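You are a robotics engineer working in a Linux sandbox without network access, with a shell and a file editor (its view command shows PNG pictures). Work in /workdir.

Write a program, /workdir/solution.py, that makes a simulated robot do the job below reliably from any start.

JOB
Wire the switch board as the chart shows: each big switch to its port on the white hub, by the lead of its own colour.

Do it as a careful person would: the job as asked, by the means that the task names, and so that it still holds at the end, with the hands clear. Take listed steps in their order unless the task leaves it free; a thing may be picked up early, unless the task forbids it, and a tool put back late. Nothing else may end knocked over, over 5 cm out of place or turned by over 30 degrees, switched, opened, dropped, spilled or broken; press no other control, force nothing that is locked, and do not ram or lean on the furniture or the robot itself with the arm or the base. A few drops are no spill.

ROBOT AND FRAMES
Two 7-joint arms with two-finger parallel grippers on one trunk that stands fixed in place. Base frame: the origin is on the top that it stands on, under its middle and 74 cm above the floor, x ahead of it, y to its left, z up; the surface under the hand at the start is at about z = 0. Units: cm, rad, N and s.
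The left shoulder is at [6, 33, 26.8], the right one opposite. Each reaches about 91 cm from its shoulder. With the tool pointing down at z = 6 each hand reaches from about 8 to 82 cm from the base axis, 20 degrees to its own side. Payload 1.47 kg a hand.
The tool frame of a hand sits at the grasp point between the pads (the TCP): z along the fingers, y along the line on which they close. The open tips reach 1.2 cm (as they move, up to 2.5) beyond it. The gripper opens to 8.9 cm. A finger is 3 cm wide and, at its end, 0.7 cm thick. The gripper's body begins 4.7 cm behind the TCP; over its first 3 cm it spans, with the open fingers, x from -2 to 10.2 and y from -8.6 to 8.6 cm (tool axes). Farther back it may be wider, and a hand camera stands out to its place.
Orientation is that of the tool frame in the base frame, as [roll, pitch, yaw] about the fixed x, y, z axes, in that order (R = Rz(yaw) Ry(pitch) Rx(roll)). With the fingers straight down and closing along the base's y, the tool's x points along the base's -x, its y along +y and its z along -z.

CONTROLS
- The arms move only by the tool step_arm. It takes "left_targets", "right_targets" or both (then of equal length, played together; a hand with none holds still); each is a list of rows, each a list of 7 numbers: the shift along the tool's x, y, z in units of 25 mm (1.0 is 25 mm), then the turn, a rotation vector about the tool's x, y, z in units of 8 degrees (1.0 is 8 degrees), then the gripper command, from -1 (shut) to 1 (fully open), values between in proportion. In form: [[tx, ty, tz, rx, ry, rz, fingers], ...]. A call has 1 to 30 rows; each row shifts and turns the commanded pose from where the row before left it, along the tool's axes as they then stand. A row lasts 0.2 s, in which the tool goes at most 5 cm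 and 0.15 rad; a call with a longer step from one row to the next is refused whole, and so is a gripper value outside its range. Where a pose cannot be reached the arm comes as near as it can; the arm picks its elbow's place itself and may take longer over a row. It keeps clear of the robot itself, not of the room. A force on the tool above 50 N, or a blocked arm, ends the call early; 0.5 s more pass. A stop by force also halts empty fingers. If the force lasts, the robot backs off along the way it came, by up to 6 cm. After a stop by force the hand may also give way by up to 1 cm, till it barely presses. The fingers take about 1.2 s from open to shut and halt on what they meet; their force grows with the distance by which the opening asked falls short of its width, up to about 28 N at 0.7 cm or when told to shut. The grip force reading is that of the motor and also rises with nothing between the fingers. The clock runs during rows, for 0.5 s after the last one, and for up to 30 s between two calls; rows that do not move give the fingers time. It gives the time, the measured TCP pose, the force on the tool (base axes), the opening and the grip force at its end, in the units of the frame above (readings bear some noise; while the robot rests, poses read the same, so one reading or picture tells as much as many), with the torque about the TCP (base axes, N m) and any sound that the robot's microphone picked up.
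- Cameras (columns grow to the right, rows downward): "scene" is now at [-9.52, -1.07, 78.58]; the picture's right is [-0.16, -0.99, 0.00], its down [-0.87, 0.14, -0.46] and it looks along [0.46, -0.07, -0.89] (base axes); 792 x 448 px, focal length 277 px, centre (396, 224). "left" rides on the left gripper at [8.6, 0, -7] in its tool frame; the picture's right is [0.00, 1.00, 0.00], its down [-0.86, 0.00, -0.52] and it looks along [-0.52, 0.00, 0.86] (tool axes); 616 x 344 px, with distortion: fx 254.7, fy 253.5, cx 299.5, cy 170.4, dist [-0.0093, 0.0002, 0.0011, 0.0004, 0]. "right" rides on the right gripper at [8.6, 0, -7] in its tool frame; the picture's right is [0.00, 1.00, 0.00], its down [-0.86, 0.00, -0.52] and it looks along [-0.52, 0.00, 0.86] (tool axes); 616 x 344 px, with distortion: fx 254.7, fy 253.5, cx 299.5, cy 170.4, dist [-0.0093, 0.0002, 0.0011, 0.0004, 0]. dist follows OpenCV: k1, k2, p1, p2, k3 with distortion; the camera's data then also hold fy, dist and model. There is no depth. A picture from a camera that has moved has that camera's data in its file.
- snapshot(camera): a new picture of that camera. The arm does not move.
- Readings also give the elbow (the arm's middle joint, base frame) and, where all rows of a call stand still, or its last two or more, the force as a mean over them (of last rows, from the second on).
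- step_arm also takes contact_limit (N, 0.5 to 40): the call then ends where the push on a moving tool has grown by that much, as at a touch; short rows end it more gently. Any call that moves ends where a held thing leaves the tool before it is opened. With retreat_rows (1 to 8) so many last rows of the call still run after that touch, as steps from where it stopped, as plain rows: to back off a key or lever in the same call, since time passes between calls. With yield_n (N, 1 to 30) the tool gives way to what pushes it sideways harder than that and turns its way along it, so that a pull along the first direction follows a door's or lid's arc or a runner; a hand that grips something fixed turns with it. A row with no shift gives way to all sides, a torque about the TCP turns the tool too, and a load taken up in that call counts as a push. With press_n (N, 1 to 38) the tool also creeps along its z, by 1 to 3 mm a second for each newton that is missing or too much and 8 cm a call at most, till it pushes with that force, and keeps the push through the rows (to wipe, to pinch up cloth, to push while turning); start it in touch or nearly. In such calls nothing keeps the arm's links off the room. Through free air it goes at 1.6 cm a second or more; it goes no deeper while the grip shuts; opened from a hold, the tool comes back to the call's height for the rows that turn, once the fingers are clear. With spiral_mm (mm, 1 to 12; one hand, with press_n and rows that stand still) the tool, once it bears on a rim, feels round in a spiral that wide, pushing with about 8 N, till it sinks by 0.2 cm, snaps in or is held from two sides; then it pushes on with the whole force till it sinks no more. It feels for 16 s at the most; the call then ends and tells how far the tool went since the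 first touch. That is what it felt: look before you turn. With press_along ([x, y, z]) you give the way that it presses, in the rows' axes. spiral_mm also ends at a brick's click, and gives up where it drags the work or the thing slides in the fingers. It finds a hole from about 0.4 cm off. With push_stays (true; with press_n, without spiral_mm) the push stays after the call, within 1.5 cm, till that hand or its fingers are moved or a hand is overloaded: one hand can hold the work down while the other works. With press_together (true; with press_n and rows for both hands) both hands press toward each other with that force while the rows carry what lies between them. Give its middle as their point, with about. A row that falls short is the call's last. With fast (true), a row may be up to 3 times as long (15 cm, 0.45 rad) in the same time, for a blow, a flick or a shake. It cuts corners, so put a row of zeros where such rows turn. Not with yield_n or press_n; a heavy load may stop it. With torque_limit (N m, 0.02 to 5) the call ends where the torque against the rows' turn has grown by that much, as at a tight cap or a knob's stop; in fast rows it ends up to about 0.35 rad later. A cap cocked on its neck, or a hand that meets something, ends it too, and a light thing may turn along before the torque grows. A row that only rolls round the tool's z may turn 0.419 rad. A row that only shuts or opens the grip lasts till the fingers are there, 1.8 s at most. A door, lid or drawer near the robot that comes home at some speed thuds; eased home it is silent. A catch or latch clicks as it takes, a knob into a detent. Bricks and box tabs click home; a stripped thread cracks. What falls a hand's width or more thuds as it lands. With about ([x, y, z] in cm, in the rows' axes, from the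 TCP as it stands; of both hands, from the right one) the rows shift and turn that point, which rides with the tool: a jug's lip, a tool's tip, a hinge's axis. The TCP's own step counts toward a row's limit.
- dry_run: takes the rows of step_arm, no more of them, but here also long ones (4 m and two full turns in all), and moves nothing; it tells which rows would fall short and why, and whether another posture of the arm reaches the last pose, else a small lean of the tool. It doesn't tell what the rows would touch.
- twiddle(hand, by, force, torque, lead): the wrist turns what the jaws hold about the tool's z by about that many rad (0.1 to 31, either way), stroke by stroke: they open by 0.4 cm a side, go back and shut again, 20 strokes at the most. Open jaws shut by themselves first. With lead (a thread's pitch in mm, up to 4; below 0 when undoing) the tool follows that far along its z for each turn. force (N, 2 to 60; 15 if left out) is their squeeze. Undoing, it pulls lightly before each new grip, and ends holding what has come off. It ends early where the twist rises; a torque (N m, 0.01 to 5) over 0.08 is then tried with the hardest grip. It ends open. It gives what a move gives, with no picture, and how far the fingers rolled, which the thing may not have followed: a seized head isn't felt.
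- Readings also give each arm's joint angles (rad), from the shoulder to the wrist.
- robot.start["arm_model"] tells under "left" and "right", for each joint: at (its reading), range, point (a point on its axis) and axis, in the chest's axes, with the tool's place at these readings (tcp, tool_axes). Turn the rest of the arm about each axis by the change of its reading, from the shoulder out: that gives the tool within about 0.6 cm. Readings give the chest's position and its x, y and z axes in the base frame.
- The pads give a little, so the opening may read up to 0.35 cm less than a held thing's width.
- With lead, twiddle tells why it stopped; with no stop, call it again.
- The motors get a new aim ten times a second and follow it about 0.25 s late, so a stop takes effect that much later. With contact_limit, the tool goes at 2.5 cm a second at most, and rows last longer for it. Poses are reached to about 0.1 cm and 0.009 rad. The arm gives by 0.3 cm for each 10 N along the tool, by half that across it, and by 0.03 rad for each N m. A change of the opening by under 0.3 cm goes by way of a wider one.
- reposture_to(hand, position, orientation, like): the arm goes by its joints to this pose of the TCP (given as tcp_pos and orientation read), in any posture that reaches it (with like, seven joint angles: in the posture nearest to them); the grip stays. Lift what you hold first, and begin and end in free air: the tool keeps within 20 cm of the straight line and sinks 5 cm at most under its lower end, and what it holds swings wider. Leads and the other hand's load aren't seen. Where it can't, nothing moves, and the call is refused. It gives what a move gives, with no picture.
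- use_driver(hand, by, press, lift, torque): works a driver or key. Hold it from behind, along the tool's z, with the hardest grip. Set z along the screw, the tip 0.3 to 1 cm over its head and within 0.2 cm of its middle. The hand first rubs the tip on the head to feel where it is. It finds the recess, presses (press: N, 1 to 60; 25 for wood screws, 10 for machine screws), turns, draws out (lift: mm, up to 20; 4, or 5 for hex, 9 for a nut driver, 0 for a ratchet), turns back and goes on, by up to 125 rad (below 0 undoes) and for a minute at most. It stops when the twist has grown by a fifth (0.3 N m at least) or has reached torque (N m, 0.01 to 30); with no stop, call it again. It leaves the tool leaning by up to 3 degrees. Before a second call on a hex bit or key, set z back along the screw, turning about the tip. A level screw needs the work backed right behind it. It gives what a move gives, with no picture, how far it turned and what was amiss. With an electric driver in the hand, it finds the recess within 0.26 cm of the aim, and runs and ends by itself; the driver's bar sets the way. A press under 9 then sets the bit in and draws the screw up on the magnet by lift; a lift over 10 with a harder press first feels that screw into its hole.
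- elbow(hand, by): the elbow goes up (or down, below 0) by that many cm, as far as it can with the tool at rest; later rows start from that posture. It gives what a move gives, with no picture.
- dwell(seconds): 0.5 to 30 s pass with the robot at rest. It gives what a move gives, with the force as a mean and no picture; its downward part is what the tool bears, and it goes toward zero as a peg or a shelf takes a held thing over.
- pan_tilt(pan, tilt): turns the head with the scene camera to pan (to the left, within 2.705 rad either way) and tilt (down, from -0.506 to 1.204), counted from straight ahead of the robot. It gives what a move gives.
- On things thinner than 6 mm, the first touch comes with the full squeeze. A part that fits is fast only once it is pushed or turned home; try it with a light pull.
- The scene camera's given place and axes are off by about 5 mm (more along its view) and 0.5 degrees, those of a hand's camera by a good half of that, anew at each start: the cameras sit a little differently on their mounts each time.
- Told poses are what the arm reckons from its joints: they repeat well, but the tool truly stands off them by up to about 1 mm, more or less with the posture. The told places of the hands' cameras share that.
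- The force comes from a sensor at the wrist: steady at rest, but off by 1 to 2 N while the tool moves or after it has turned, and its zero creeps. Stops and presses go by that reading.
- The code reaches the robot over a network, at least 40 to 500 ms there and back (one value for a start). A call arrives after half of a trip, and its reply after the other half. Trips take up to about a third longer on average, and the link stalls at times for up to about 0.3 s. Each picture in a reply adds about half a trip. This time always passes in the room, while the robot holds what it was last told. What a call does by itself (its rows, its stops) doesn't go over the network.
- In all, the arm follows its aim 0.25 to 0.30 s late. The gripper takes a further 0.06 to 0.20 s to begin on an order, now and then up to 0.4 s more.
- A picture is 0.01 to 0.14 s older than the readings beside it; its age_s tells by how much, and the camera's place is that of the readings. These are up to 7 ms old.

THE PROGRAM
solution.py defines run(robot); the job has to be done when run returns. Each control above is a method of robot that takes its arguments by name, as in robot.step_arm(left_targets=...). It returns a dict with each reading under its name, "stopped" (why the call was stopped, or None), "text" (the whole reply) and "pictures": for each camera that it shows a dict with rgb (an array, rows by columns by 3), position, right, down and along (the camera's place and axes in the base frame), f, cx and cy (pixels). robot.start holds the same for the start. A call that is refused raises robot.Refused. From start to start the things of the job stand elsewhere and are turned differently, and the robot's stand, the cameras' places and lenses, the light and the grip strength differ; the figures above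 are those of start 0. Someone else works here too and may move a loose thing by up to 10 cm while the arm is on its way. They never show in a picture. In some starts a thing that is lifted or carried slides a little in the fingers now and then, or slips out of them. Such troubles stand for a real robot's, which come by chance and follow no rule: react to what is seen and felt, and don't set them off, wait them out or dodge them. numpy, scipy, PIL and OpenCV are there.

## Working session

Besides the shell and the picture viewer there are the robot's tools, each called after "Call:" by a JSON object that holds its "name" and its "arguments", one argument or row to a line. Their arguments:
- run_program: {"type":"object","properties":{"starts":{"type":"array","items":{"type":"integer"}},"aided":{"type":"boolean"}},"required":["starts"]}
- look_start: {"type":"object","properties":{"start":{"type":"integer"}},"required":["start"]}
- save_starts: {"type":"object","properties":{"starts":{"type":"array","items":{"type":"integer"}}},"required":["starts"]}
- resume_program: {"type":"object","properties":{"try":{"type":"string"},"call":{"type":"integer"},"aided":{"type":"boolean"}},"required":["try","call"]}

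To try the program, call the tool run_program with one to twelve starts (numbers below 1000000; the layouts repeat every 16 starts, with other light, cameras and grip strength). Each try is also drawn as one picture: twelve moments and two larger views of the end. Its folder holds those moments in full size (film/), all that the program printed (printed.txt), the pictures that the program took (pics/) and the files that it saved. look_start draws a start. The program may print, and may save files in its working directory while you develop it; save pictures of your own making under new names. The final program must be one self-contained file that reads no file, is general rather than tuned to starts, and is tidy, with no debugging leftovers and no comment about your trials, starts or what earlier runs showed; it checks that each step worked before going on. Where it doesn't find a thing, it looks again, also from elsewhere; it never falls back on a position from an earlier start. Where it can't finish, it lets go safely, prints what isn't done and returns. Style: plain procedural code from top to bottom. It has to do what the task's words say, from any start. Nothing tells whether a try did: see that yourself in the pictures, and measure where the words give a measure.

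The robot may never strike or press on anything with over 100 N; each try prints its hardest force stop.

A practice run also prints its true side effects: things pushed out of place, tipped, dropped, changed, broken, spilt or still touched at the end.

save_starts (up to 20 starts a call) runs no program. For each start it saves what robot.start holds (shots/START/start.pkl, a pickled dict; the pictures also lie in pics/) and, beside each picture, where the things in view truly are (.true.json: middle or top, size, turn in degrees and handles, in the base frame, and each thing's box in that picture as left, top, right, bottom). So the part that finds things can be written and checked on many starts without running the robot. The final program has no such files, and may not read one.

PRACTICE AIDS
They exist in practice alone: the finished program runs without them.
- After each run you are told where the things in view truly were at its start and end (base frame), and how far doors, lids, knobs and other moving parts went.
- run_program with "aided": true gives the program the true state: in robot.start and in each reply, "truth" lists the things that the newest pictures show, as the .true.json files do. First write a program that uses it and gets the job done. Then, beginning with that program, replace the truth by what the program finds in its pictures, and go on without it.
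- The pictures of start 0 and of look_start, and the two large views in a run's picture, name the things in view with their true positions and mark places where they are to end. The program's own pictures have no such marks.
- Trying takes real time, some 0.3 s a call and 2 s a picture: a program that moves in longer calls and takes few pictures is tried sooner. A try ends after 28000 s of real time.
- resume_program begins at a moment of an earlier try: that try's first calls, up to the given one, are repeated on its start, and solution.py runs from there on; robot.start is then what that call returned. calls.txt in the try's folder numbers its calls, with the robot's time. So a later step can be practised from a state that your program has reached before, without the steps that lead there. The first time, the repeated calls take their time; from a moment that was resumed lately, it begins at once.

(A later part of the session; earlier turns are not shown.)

View /workdir/v/a.png

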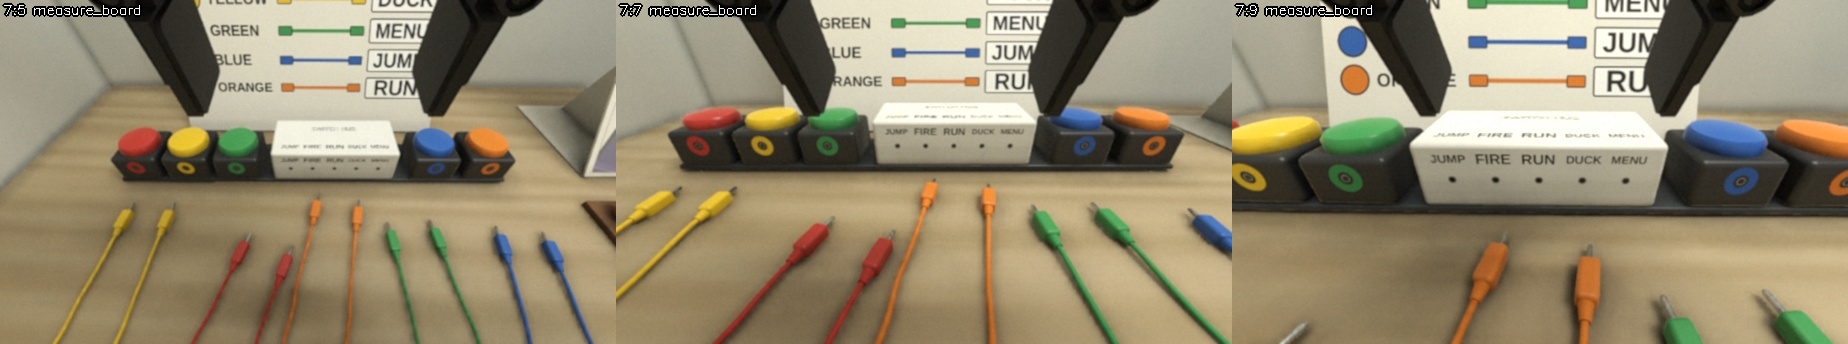

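```bash
cd /workdir && wc -l src/* && cat src/a_head.py src/b_vision.py
```

```text
   65 src/a_head.py
  310 src/b_vision.py
  130 src/c_plugs.py
  117 src/d_motion.py
  431 src/e_job.py
   86 src/z_dev.py
 1139 total
"""Wire the switch board as its chart shows.

The left hand is raised out of the way. The right hand finds the board, reads the chart and the
hub's labels, and then takes the ten plugs one by one from the table and pushes each into its
socket until it snaps home. Lengths are in cm, angles in rad, forces in N; places are in the
base frame.
"""
import contextlib
import itertools

import cv2
import numpy as np
from scipy import ndimage
from scipy.optimize import least_squares, linear_sum_assignment
from scipy.spatial.transform import Rotation

UP = np.array([0.0, 0.0, 1.0])
LEVEL = np.array([1.0, 1.0, 0.0])
SIGNS = np.array(list(itertools.product((1, -1), repeat=3)))

# Each colour as seen against the table's own colour: direction (degrees) and strength.
COLOURS = {"red": (33, 0.24), "orange": (57, 0.235), "yellow": (83, 0.24),
           "green": (177, 0.16), "blue": (254, 0.29)}

# A plug along its own axis, counted from the middle of its body.
BODY = np.array([1.37, 0.6, 0.6])    # half sizes
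SLEEVE_END = -2.28
PIN_TIP = 2.75
PIN_LENGTH = 1.4
CIRCLE = np.array([(0, np.cos(angle), np.sin(angle)) for angle in np.arange(10) * np.pi / 5])
BODY_CORNERS = np.concatenate([SIGNS * (BODY - 0.24 + 0.24 * axis) for axis in np.eye(3)])
SLEEVE_CORNERS = np.r_[0.48 * CIRCLE + [-BODY[0], 0, 0], 0.28 * CIRCLE + [SLEEVE_END, 0, 0]]
STUB_CORNERS = np.r_[0.2 * CIRCLE + [SLEEVE_END, 0, 0], 0.2 * CIRCLE + [SLEEVE_END - 0.8, 0, 0]]

# How far a fit may change a plug's pose [x, y, z, yaw, pitch, roll].
FLAT = (1, 1, 0, 0.5, 0, 0)
FREE = (1, 1, 0.5, 0.5, 0.2, 0.1)

# The board and the chart.
SOCKET_Z, BOARD_TOP = 3.3, 6.2
CAP_Z, CAP_RADIUS, CAP_SETBACK = 5.8, 2.2, 3.0
RING_RADII = (0.55, 1.12)
PORT_RADIUS = 0.25
LABEL_RISE = 1.55
CHART_LEAN = 0.45

# The arm.
SHOULDER = np.array([6.0, -33.0, 0.0])
WRIST_LENGTH = 24.7    # from the wrist to the grasp point
REACH = 69.0           # from the shoulder to the wrist, with some to spare
TRAVEL_Z = 9.5         # at this height the fingers and a held plug clear the board
FINGER_TIP, FINGER_HALF_WIDTH, FINGER_THICKNESS = 2.42, 1.6, 0.7
WIDE, AJAR, SHUT = 8.9, 2.3, 0.0
FINGER_CORNERS = SIGNS * [FINGER_HALF_WIDTH, AJAR / 2 + FINGER_THICKNESS, FINGER_TIP]
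HAND_CORNERS = np.r_[FINGER_CORNERS, SIGNS * [1.0, 3.0, 1.6], SIGNS * [1.0, 5.0, 0.1] + [0, 0, -3.7],
                     SIGNS * [6.1, 6.0, 1.5] + [4.1, 0, -6.2]]
POSTURE = [-1.15, 0.5, 2.2, 2.2, -0.4, 1.3, -1.9]    # joint angles that are far from all their stops

# Edges of a wide open finger in the tool frame, with y counted from the pad.
FINGER_EDGES = [((1.62, 0.27, 0.9), (1.62, 0.52, 0.9)), ((0.9, 0.05, 1.16), (-0.9, 0.05, 1.16)),
                ((-1.57, 0.05, 0.6), (-1.57, 0.05, -1.2)), ((1.62, 0.65, -0.1), (1.62, 0.65, 0.8))]

# Places from which the hand looks for plugs: ahead and left of the board's middle, height, lean.
LOOKOUTS = [(-15, -3, 25, 0), (-10, -16, 18, 0), (-10, 14, 18, 0), (-5, 2, 16, 0), (-17, -3, 25, -0.4)]
ATTEMPTS = 40


# ---------------------------------------------------------------- geometry and pictures

def heading(yaw):
    return np.array([np.cos(yaw), np.sin(yaw), 0.0])


def leftward(yaw):
    return np.array([-np.sin(yaw), np.cos(yaw), 0.0])


def wrap(angle):
    return (angle + np.pi) % (2 * np.pi) - np.pi


def turn(rotvec):
    return Rotation.from_rotvec(rotvec).as_matrix()


def tool_axes(yaw, lean=0.0):
    """Fingers down, the camera looking toward yaw; lean tips the fingers ahead."""
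    return turn([0, 0, yaw]) @ turn([0, -lean, 0]) @ np.diag([-1.0, 1.0, -1.0])


def make_view(picture):
    return {"rgb": np.asarray(picture["rgb"], np.float32),
            "at": np.array(picture["position"], float),
            "axes": np.array([picture["right"], picture["down"], picture["along"]], float).T,
            "focal": np.array([picture["f"], picture.get("fy", picture["f"])]),
            "centre": np.array([picture["cx"], picture["cy"]]),
            "dist": np.array(picture.get("dist", np.zeros(5)), float)}


def project(view, points):
    local = (np.asarray(points, float) - view["at"]) @ view["axes"]
    depth = np.maximum(local[..., 2], 0.3 * np.hypot(local[..., 0], local[..., 1]) + 1e-6)
    x, y = local[..., 0] / depth, local[..., 1] / depth
    k1, k2, p1, p2, k3 = view["dist"]
    r = x * x + y * y
    gain = 1 + r * (k1 + r * (k2 + r * k3))
    bent = np.stack([x * gain + 2 * p1 * x * y + p2 * (r + 2 * x * x),
                     y * gain + p1 * (r + 2 * y * y) + 2 * p2 * x * y], -1)
    return bent * view["focal"] + view["centre"]


def rays(view, pixels):
    flat = ((np.asarray(pixels, float) - view["centre"]) / view["focal"]).reshape(-1, 1, 2)
    flat = cv2.undistortPoints(flat, np.eye(3), view["dist"]).reshape(-1, 2)
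    out = np.c_[flat, np.ones(len(flat))] @ view["axes"].T
    out /= np.linalg.norm(out, axis=1, keepdims=True)
    return out.reshape(np.shape(pixels)[:-1] + (3,))


def point_at_height(view, pixel, height):
    ray = rays(view, pixel)
    return view["at"] + ray * (height - view["at"][2]) / ray[2]


def grid(origin, across, down, span_across, span_down, step):
    """Points of a plane, laid out like a picture."""
    a = np.arange(span_across[0], span_across[1] + step / 2, step)
    b = np.arange(span_down[0], span_down[1] + step / 2, step)
    return origin + a[None, :, None] * across + b[:, None, None] * down


def sample(view, layer, points, outside=0.0):
    """What a layer of the picture shows at a two-dimensional array of points."""
    pixels = project(view, points).astype(np.float32)
    return cv2.remap(layer, pixels[..., 0], pixels[..., 1], cv2.INTER_LINEAR,
                     borderValue=(outside,) * 3)


def table_colour(view, middle):
    seen = sample(view, view["rgb"], grid(middle, heading(0), leftward(0), (-6, 6), (-20, 20), 0.5))
    return np.median(seen[seen.max(axis=2) > 60], axis=0)


def add_colours(view, table):
    """Adds, for each lead colour, the share of every pixel that shows it."""
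    smooth = cv2.GaussianBlur(view["rgb"], (0, 0), 0.6)
    share = (smooth + 1) / table
    share /= share.sum(axis=2, keepdims=True)
    a = (share[..., 0] - share[..., 1]) / np.sqrt(2)
    b = (share[..., 0] + share[..., 1] - 2 * share[..., 2]) / np.sqrt(6)
    view["tint"] = np.hypot(a, b).astype(np.float32)
    view["grey"] = view["rgb"].mean(axis=2)
    nearest = np.argmin([abs(wrap(np.arctan2(b, a) - np.radians(way))) for way, _ in COLOURS.values()], 0)
    lit = np.clip((np.ptp(smooth, axis=2) - 10) / 8, 0, 1)
    for index, (colour, (_, strength)) in enumerate(COLOURS.items()):
        amount = np.clip(2 * view["tint"] / strength - 0.5, 0, 1)
        view[colour] = (amount * lit * (nearest == index)).astype(np.float32)
    view["fingers"] = ((smooth.max(axis=2) < 0.55 * table.mean()) & (view["tint"] < 0.12)).astype(np.float32)
    view["fingers"][:round(view["centre"][1])] = 0
    return view


def peak(scores):
    """Row and column of the highest score, finer than a cell, and that score."""
    row, col = np.unravel_index(np.argmax(scores), scores.shape)
    blobs, _ = ndimage.label(scores > scores[row, col] - 0.1)
    weight = (scores - scores[row, col] + 0.1) * (blobs == blobs[row, col])
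    return np.array(ndimage.center_of_mass(weight)), scores[row, col]


# ---------------------------------------------------------------- the board and the chart

def find_switch_row(view):
    """Rough places of the five switches' sockets from their round caps, or None."""
    step = 0.25
    points = grid(CAP_Z * UP, leftward(0), heading(0), (-50, 55), (20, 75), step)
    caps = {}
    for colour in COLOURS:
        radius = ndimage.distance_transform_edt(sample(view, view[colour], points) > 0.4) * step
        radius = ndimage.gaussian_filter(radius, 1.5)
        tops = (radius == ndimage.maximum_filter(radius, 15)) & (abs(radius - CAP_RADIUS) < 1.0)
        caps[colour] = points[tops][np.argsort(abs(radius[tops] - CAP_RADIUS))[:4]]
    best, row = 0.8, None
    for choice in itertools.product(*caps.values()):
        choice = np.array(choice)
        if np.diff(np.sort(choice[:, 1])).min() > 2 * CAP_RADIUS:
            yaw = row_yaw(choice)
            scatter = np.std(choice @ heading(yaw))
            if scatter < best:
                best, row = scatter, choice - CAP_SETBACK * heading(yaw) + (SOCKET_Z - CAP_Z) * UP
    return None if row is None else dict(zip(COLOURS, row))


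def row_yaw(points):
    """The direction into the face on which a row of sockets lies."""
    points = np.array(list(points))
    return -np.arctan(np.polyfit(points[:, 1], points[:, 0], 1)[0])


def face_patch(place, yaw, half_width, half_height, step):
    return grid(place, -leftward(yaw), -UP, (-half_width, half_width), (-half_height, half_height), step)


def caps_in_place(view, sockets, yaw):
    """False if a hand's view shows that the switches' caps are not behind these sockets."""
    shown = []
    for colour in COLOURS:
        cap = sockets[colour] + CAP_SETBACK * heading(yaw) + (CAP_Z - SOCKET_Z) * UP
        rim = cap + 0.75 * CAP_RADIUS * CIRCLE[:, ::-1]
        shown += [share > 0.3 for point, share in zip(rim, sample(view, view[colour], rim[None])[0])
                  if in_clear_view(view, point, 3)]
    return len(shown) < 6 or np.mean(shown) > 0.75


def disc(radius, half_size, step):
    span = np.arange(-half_size, half_size + step / 2, step)
    return np.clip((radius - np.hypot(*np.meshgrid(span, span))) / 0.12 + 0.5, 0, 1).astype(np.float32)


def in_clear_view(view, place, margin=25):
    """Whether a place shows in a hand's picture, some pixels away from its edges and from the fingers."""
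    pixel = project(view, place)
    across, down = pixel - view["centre"]
    hidden = down > 50 - margin and abs(across) < 20 + 13 * view["gap"] + 0.6 * down + 6 * margin
    return not hidden and (pixel > margin).all() and (pixel + margin < view["grey"].shape[::-1]).all()


def find_socket(view, place, yaw, name, reach, narrow=False):
    """The pixel of a socket near a place: a switch's ring, named by its colour, or a numbered port.

    With narrow, only as much of a ring is used as shows between the fingers."""
    step = 0.025
    if name not in COLOURS:
        size, layer = 0.45, view["grey"]
        pattern = -disc(PORT_RADIUS, size, step)
    else:
        size, layer = 1.4, view[name]
        pattern = disc(RING_RADII[1], size, step) - disc(RING_RADII[0], size, step)
    patch = sample(view, layer, face_patch(place, yaw, reach + size, reach + size, step))
    if narrow and name in COLOURS:
        side = round((size - BODY[1]) / step)
        patch, pattern = patch[:, side:-side], pattern[:, side:-side]
    (row, col), score = peak(cv2.matchTemplate(patch, pattern, cv2.TM_CCOEFF_NORMED))
    if score < 0.7 or np.ptp(patch) < 0.3:
        return None
    return project(view, place - (col * step - reach) * leftward(yaw) - (row * step - reach) * UP)


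def find_ports(view, place, yaw):
    """The pixels of the hub's evenly spaced ports around a place, left to right, or None."""
    step, size = 0.05, 0.5
    points = face_patch(place, yaw, 10.5, 1.3, step)
    patch = sample(view, view["grey"], points)
    scores = cv2.matchTemplate(patch, -disc(PORT_RADIUS, size, step), cv2.TM_CCOEFF_NORMED)
    rim = round(size / step)
    tops = (scores == ndimage.maximum_filter(scores, 31)) & (scores > 0.7)
    spots = points[rim:-rim, rim:-rim][tops][np.argsort(-scores[tops])[:8]]
    for row in itertools.combinations(sorted(spots, key=lambda spot: -spot[1]), len(COLOURS)):
        if np.ptp(np.diff(row, axis=0), axis=0).max() < 0.25:
            pixels = [find_socket(view, spot, yaw, number, 0.2) for number, spot in enumerate(row)]
            if all(pixel is not None for pixel in pixels):
                return pixels
    return None


def word_shape(patch):
    """The dark lettering of an upright patch, without its frame and brought to one size, or None."""
    ink = np.clip(1 - patch / max(np.percentile(patch, 80), 1), 0, 1)
    ink = np.maximum(ink - ndimage.maximum_filter(ink, (1, 7)).min(axis=0), 0)
    ink = np.maximum(ink - ndimage.grey_opening(ink, (1, ink.shape[1] // 3)), 0)
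    parts, _ = ndimage.label(ink > 0.5 * np.percentile(ink, 98))
    height, width = ink.shape
    letters = [(rows, cols) for rows, cols in ndimage.find_objects(parts)
               if rows.start < height / 2 < rows.stop and rows.stop - rows.start > 0.25 * height
               and cols.start > 0 and cols.stop < width]
    if not letters:
        return None
    top, bottom = np.median([(rows.start, rows.stop) for rows, _ in letters], axis=0).astype(int)
    word = ink[top:bottom, min(c.start for _, c in letters):max(c.stop for _, c in letters)]
    word = cv2.GaussianBlur(cv2.resize(word, (64, 16), interpolation=cv2.INTER_AREA), (0, 0), 1.0)
    word -= word.mean()
    return word.ravel() / np.linalg.norm(word)


def chart_words(view, place, yaw):
    """For each colour, the word that the chart behind a place shows right of its drawn lead, or None."""
    right, down = -leftward(yaw), -np.cos(CHART_LEAN) * UP - np.sin(CHART_LEAN) * heading(yaw)
    points = grid(place * LEVEL + 10 * heading(yaw), right, down, (-28, 22), (-28, -5.5), 0.1)
    ends = []
    for colour in COLOURS:
        drawn = points[ndimage.binary_opening(sample(view, view[colour], points) > 0.3, iterations=2)]
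        if len(drawn) == 0:
            return None
        ends.append(drawn[drawn @ right > np.max(drawn @ right) - 1.6].mean(axis=0))
    if np.ptp(np.array(ends) @ right) > 2:
        return None
    words = [word_shape(sample(view, view["grey"], grid(end, right, down, (1.6, 12.6), (-1.3, 1.3), 0.05)))
             for end in ends]
    return None if any(word is None for word in words) else dict(zip(COLOURS, words))


def match_labels(words, view, ports, yaw):
    """For each colour, the number of the port whose label is the chart's word, or None."""
    half = np.linalg.norm(ports[1] - ports[0]) / 2
    labels = [word_shape(sample(view, view["grey"], face_patch(port + LABEL_RISE * UP, yaw, half, 0.65, 0.02)))
              for port in ports]
    if any(label is None for label in labels):
        return None
    likeness = np.array(list(words.values())) @ np.array(labels).T
    rows, cols = linear_sum_assignment(-likeness)
    DBG['like']=likeness;DBG['labels']=labels
    if likeness[rows, cols].mean() < 0.5 or (likeness.argmax(axis=1) == cols).sum() < len(cols) - 1:
        return None
    return dict(zip(words, cols))


# ---------------------------------------------------------------- where a hand's camera sits

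def mounted(view, error):
    """A hand's view with its camera shifted and turned on the mount (tool axes)."""
    axes = view["tool"][1]
    return dict(view, at=view["told"][0] + axes @ error[:3], axes=turn(axes @ error[3:]) @ view["told"][1])


def finger_outline(views):
    """Points on the open fingers' edges, the pixels at which they show, and the edges' normals."""
    view = views[0]
    place, axes = view["tool"]
    light = cv2.GaussianBlur(np.max([v["grey"] for v in views], axis=0), (0, 0), 0.7)
    points, normals = [], []
    for side, edge in itertools.product((1, -1), FINGER_EDGES):
        line = place + ((np.linspace(*edge, 6) + [0, view["gap"] / 2, 0]) * [1, side, 1]) @ axes.T
        du, dv = np.diff(project(view, line[[0, -1]]), axis=0)[0]
        points += list(line)
        normals += [np.array([-dv, du]) / np.hypot(du, dv)] * len(line)
    points, normals = np.array(points), np.array(normals)
    pixels = project(view, points)
    middles = np.repeat([half.mean(axis=0) for half in np.split(pixels, 2)], len(pixels) // 2, axis=0)
    normals *= np.sign(((pixels - middles) * normals).sum(axis=1))[:, None]

    def contrast(at):
        outer, inner = [ndimage.map_coordinates(light, np.moveaxis(at + s * normals, -1, 0)[::-1], order=1)
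                        for s in (1, -1)]
        return outer - inner

    shifts = np.array(list(itertools.product(np.arange(-0.8, 0.81, 0.07), repeat=3)))
    tried = project(view, points + shifts[:, None])
    pixels = tried[np.argmax(np.minimum(contrast(tried), 40).sum(axis=1))]
    offsets = np.arange(-3, 3.01, 0.2)
    profile = contrast(pixels + offsets[:, None, None] * normals)
    weight = np.maximum(profile - 0.6 * profile.max(axis=0), 1e-9)
    return points, pixels + (offsets @ weight / weight.sum(axis=0))[:, None] * normals, normals


def fit_mount(views, sightings, sockets):
    """The camera's error on its mount and the sockets' places, from the fingers' outline and
    from sightings (view, socket's name, pixel) of the sockets, which lie in one level row."""
    points, pixels, normals = finger_outline(views)
    names = list(sockets)
    yaw = row_yaw(sockets.values())
    places = np.array(list(sockets.values()))

    def row(x):
        return {name: x[7] * heading(x[6]) + offset * leftward(x[6]) + SOCKET_Z * UP
                for name, offset in zip(names, x[8:])}

    def misfit(x):
        at = row(x)
        edges = ((project(mounted(views[0], x[:6]), points) - pixels) * normals).sum(axis=1)
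        seen = [project(mounted(view, x[:6]), at[name]) - pixel for view, name, pixel in sightings]
        return np.concatenate([edges, *seen, x[:3] / 0.5, x[3:6] / 0.006])

    start = np.r_[np.zeros(6), yaw, np.mean(places @ heading(yaw)), places @ leftward(yaw)]
    fit = least_squares(misfit, start, loss="soft_l1")
    return fit.x[:6], row(fit.x), np.sqrt(np.mean(fit.fun ** 2))
```

```bash
cd /workdir && cat src/c_plugs.py src/d_motion.py
```

```text
# ---------------------------------------------------------------- seeing plugs
# A plug's pose is [x, y, z, yaw, pitch, roll]; its pin points along yaw and rises with pitch.

def plug_axes(plug):
    return Rotation.from_euler("ZYX", [plug[3], -plug[4], plug[5]]).as_matrix()


def outside(corners, pixels):
    """How far pixels lie outside the convex outline of some corners; below 0 is inside."""
    hull = cv2.convexHull(corners.astype(np.float32), returnPoints=False)[:, 0]
    edges = corners[np.roll(hull, -1)] - corners[hull]
    normals = edges[:, ::-1] * [1, -1] / np.maximum(np.linalg.norm(edges, axis=1, keepdims=True), 1e-9)
    return (normals @ pixels.T - (normals * corners[hull]).sum(axis=1, keepdims=True)).max(axis=0)


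def plug_outline(view, plug, pixels, parts=(BODY_CORNERS, SLEEVE_CORNERS, STUB_CORNERS)):
    axes = plug_axes(plug)
    return np.min([outside(project(view, plug[:3] + part @ axes.T), pixels) for part in parts], axis=0)


def pixels_per_cm(view, place):
    return view["focal"][0] / max((place - view["at"]) @ view["axes"][:, 2], 1.0)


def window(view, colour, place):
    """The pixels around a place, how much each shows a colour, and how freely it could."""
    corners = project(view, place + np.array(list(itertools.product((-3.4, 3.4), (-3.4, 3.4), (-1, 1)))))
    size = view["grey"].shape[::-1]
    (left, top), (right, bottom) = np.clip([corners.min(axis=0), corners.max(axis=0)], 0, size).astype(int)
    rows, cols = np.mgrid[top:bottom, left:right].reshape(2, -1)
    own = view[colour][rows, cols]
    hidden = cv2.dilate(np.max([view[name] for name in [*COLOURS, "fingers"] if name != colour], axis=0), None)
    return np.c_[cols, rows].astype(float), own, np.maximum(1 - hidden[rows, cols], own > 0.8)


def plug_misfit(view, plug, seen):
    pixels, own, free = seen
    return (np.clip(0.5 - plug_outline(view, plug, pixels) / 2, 0, 1) - own) * (0.15 + 0.85 * free)


def fit_plug(views, colour, plug, slack):
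    """The pose near a given one whose outline fits best; slack is how far each part may stray."""
    windows = []
    for view in views:
        pixels, own, free = window(view, colour, plug[:3])
        near = plug_outline(view, plug, pixels) < 0.8 * pixels_per_cm(view, plug[:3])
        windows.append((pixels[near], own[near], free[near]))
    spread = np.diag(slack)[np.flatnonzero(slack)]

    def misfit(x):
        return np.concatenate([x, *(plug_misfit(view, plug + x @ spread, seen) for view, seen in zip(views, windows))])

    return plug + least_squares(misfit, np.zeros(len(spread)), x_scale=0.3, ftol=1e-4, max_nfev=25).x @ spread


def plug_score(view, colour, plug):
    """From 0 to 1, how surely a view shows a plug of this colour in this pose."""
    pixels, own, free = window(view, colour, plug[:3])
    scale = pixels_per_cm(view, plug[:3])
    body = plug_outline(view, plug, pixels, [BODY_CORNERS]) / scale
    whole = plug_outline(view, plug, pixels) / scale
    inner, tail, rim = body < -0.08, (whole < 0) & (body > 0), (whole > 0.2) & (whole < 0.7)
    if inner.sum() < 0.8 * scale ** 2:
        return 0.0
    filled, tailed, spilt = [(own[part].sum() + 0.5) / (free[part].sum() + 1) for part in (inner, tail, rim)]
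    return min(filled, 2.2 * own[inner].mean(), 0.4 + tailed, 1.3 - 1.2 * spilt, 1.0)


def has_cord(view, colour, plug):
    """Whether a cord of its colour goes on behind a plug, or could beyond the picture's edge."""
    behind = np.array([[plug[:3] - distance * heading(plug[3] + bend) for bend in np.arange(-1.2, 1.2, 0.02)]
                       for distance in np.arange(4.5, 8, 0.25)])
    return (sample(view, view[colour], behind).max(axis=1) > 0.3).sum() >= 8 or project(view, behind[6, 60])[1] < 0


def find_plugs(view, colour, points):
    """The plugs of a colour that lie on a level grid of points, the surest first."""
    step = np.linalg.norm(points[0, 1] - points[0, 0])
    own = (sample(view, view[colour], points) > 0.55).astype(np.uint8)
    brush = cv2.getStructuringElement(cv2.MORPH_ELLIPSE, (round(0.4 / step) * 2 + 1,) * 2)
    solid = cv2.morphologyEx(own, cv2.MORPH_CLOSE, brush) & (sample(view, view["tint"], points) > 0.07)
    width = cv2.GaussianBlur(cv2.distanceTransform(solid, cv2.DIST_L2, 5) * step, (0, 0), 0.25 / step)
    plugs = []
    for _ in range(14):
        place, half_width = points[np.unravel_index(np.argmax(width), width.shape)], width.max()
        if half_width < 0.33:
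            break
        width[np.linalg.norm(points - place, axis=2) < max(0.8, 1.5 * half_width)] = 0
        if half_width > 1.7:
            continue
        seen = window(view, colour, place)
        tries = [np.r_[place + shift * heading(yaw), yaw, 0, 0]
                 for yaw in np.arange(-np.pi, np.pi, np.pi / 9) for shift in (-0.4, 0.4)]
        tries.sort(key=lambda plug: np.sum(plug_misfit(view, plug, seen) ** 2))
        other_way = next(plug for plug in tries if abs(wrap(plug[3] - tries[0][3])) > 1)
        plug = min((fit_plug([view], colour, start, FLAT) for start in (tries[0], other_way)),
                   key=lambda plug: np.sum(plug_misfit(view, plug, seen) ** 2))
        score = plug_score(view, colour, plug)
        if score > 0.75 and has_cord(view, colour, plug) and all(
                np.linalg.norm(plug[:3] - other[:3]) > 1.0 for _, other in plugs):
            plugs.append((score, plug))
            width[(abs((points - plug[:3]) @ plug_axes(plug)) < [2.4, 0.9, 1]).all(axis=2)] = 0
    return [plug for _, plug in sorted(plugs, key=lambda found: -found[0])]


def find_clutter(views, colour, plug):
    """Points around a plug at which the views agree that there is some other piece of a lead,
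    and for each whether that piece is thicker than a cord."""
    level = grid(plug[:3] * LEVEL, heading(plug[3]), leftward(plug[3]), (-9, 9), (-8, 8), 0.15)
    points = level.reshape(-1, 3) + np.arange(0.2, 4.5, 0.2)[:, None, None] * UP
    along, across, _ = np.moveaxis((points - plug[:3]) @ plug_axes(plug), 2, 0)
    own_cord = (along < SLEEVE_END) & (abs(across) < 0.3 - 0.25 * along)
    shown, hidden = dict.fromkeys(COLOURS, 0), 0
    for view in views:
        layers = {name: cv2.erode(view[name], None) for name in COLOURS}
        pixels = window(view, colour, plug[:3])[0]
        cols, rows = pixels[plug_outline(view, plug, pixels) < 2].astype(int).T
        layers[colour][rows, cols] = 0
        pixels = project(view, points).astype(np.float32)
        hidden += cv2.remap(view["fingers"], pixels, None, cv2.INTER_NEAREST, borderValue=1)
        for name, layer in layers.items():
            shown[name] += 1 * (cv2.remap(layer, pixels, None, cv2.INTER_LINEAR) > 0.4)
    filled, solid = False, False
    for name, count in shown.items():
        piece = (count >= 2) & (count + hidden >= len(views)) & ~(own_cord & (name == colour))
        filled |= piece
        solid |= ndimage.binary_opening(piece.reshape(-1, *level.shape[:2]), np.ones((2, 5, 5))).reshape(piece.shape)
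    return points[filled], solid[filled]


# ---------------------------------------------------------------- moving and looking
# A pose is a place and a matrix of tool axes. The dict job holds the robot and what is known so far.

def read_pose(reply, hand="right"):
    return (np.array(reply[hand + "_tcp_pos"], float),
            Rotation.from_euler("xyz", reply[hand + "_orientation"]).as_matrix())


def rows_through(poses, gap, step):
    rows = []
    for (place, axes), (goal, goal_axes) in zip(poses, poses[1:]):
        rotvec = Rotation.from_matrix(axes.T @ goal_axes).as_rotvec()
        count = int(max(np.linalg.norm(goal - place) / step, np.linalg.norm(rotvec) / 0.14)) + 1
        for index in range(count):
            shift = (goal - place) @ axes @ turn(rotvec * index / count) / count
            rows.append(np.r_[shift / 2.5, rotvec / count / np.radians(8), 2 * gap / WIDE - 1].tolist())
    return rows


def move(job, *poses, step=3.5, **options):
    """Takes the right hand through some poses; False if it was stopped on the way."""
    rows = rows_through([read_pose(job["now"]), *poses], job["gap"], step)
    for first in range(0, len(rows), 30):
        job["now"] = job["robot"].step_arm(right_targets=rows[first:first + 30], **options)
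        job["heard"] += "".join(job["now"]["text"].split("heard")[1:])
        if job["now"]["stopped"]:
            return False
    return True


def nudge(job, shift, **options):
    place, axes = read_pose(job["now"])
    return move(job, (place + shift, axes), **options)


def set_gap(job, gap):
    job["gap"] = gap
    nudge(job, np.zeros(3))
    return job["now"]["right_finger_gap"]


def settle(job, pose, point=np.zeros(3)):
    """Trims the hand's pose until a point of the tool frame is where that pose puts it."""
    for _ in range(3):
        place, axes = read_pose(job["now"])
        error = pose[0] + pose[1] @ point - place - axes @ point
        if np.linalg.norm(error) > 0.6 or np.linalg.norm(axes - pose[1]) > 0.1:
            return False
        if np.linalg.norm(error @ axes * [0.4, 1, 1]) < 0.06:
            break
        nudge(job, error)
    return True


def reaching(place, axes, hinge=None):
    """The tool's axes, tipped about a hinge just as far as the arm needs to get to a place."""
    outward = (place - SHOULDER) * LEVEL
    if hinge is None:
        hinge = np.cross(outward, UP) / np.linalg.norm(outward)
    for angle in np.arange(0, 0.7, 0.02):
        tipped = turn(angle * hinge) @ axes
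        if np.linalg.norm(outward - WRIST_LENGTH * tipped[:, 2] * LEVEL) < REACH:
            break
    return tipped


def above(pose):
    return pose[0] * LEVEL + max(pose[0][2], TRAVEL_Z) * UP, pose[1]


def travel(job, pose):
    """Takes the hand over a pose at travel height, turning it the way round that the wrist allows."""
    poses = [above(read_pose(job["now"])), above(pose)]
    yaws = [wrap(np.arctan2(-axes[1, 0], -axes[0, 0]) + 1.2) - 1.2 for _, axes in poses]
    if np.ptp(yaws) > 2:
        middle = (poses[0][0] + poses[1][0]) / 2
        poses.insert(1, (middle, reaching(middle, tool_axes(np.mean(yaws)))))
    return move(job, *poses)


def reset_posture(job):
    """Takes the hand to the first lookout, with the elbow where no joint is near its stop."""
    place, axes = by_board(job, *LOOKOUTS[0][:3]), tool_axes(job["yaw"])
    travel(job, (place, axes))
    with contextlib.suppress(job["robot"].Refused):
        job["now"] = job["robot"].reposture_to(hand="right", position=place.tolist(), like=POSTURE,
                                               orientation=Rotation.from_matrix(axes).as_euler("xyz").tolist())


def look(job):
    view = make_view(job["robot"].snapshot(camera="right")["pictures"]["right"])
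    view.update(told=(view["at"], view["axes"]), tool=read_pose(job["now"]), gap=job["now"]["right_finger_gap"])
    if job["table"] is None:
        job["table"] = table_colour(view, view["tool"][0] * LEVEL)
    return add_colours(mounted(view, job["mount"]), job["table"])


def look_from(job, place, yaw, lean=0.0):
    travel(job, (place, reaching(place, tool_axes(yaw, lean))))
    return look(job)


def look_at_board(job, ahead, left, height, lean):
    """A picture from a place that is counted from the middle of the board's face."""
    return look_from(job, by_board(job, ahead, left, height), job["yaw"], lean)


def by_board(job, ahead, left, height):
    ends = sorted(job["sockets"].values(), key=lambda place: place[1])
    return (ends[0] + ends[-1]) / 2 * LEVEL + ahead * heading(job["yaw"]) + left * leftward(job["yaw"]) + height * UP


def past_face(job, points):
    """How far points lie beyond the board's face; below 0 is in front of it."""
    return (points - by_board(job, 0, 0, 0)) @ heading(job["yaw"])
```

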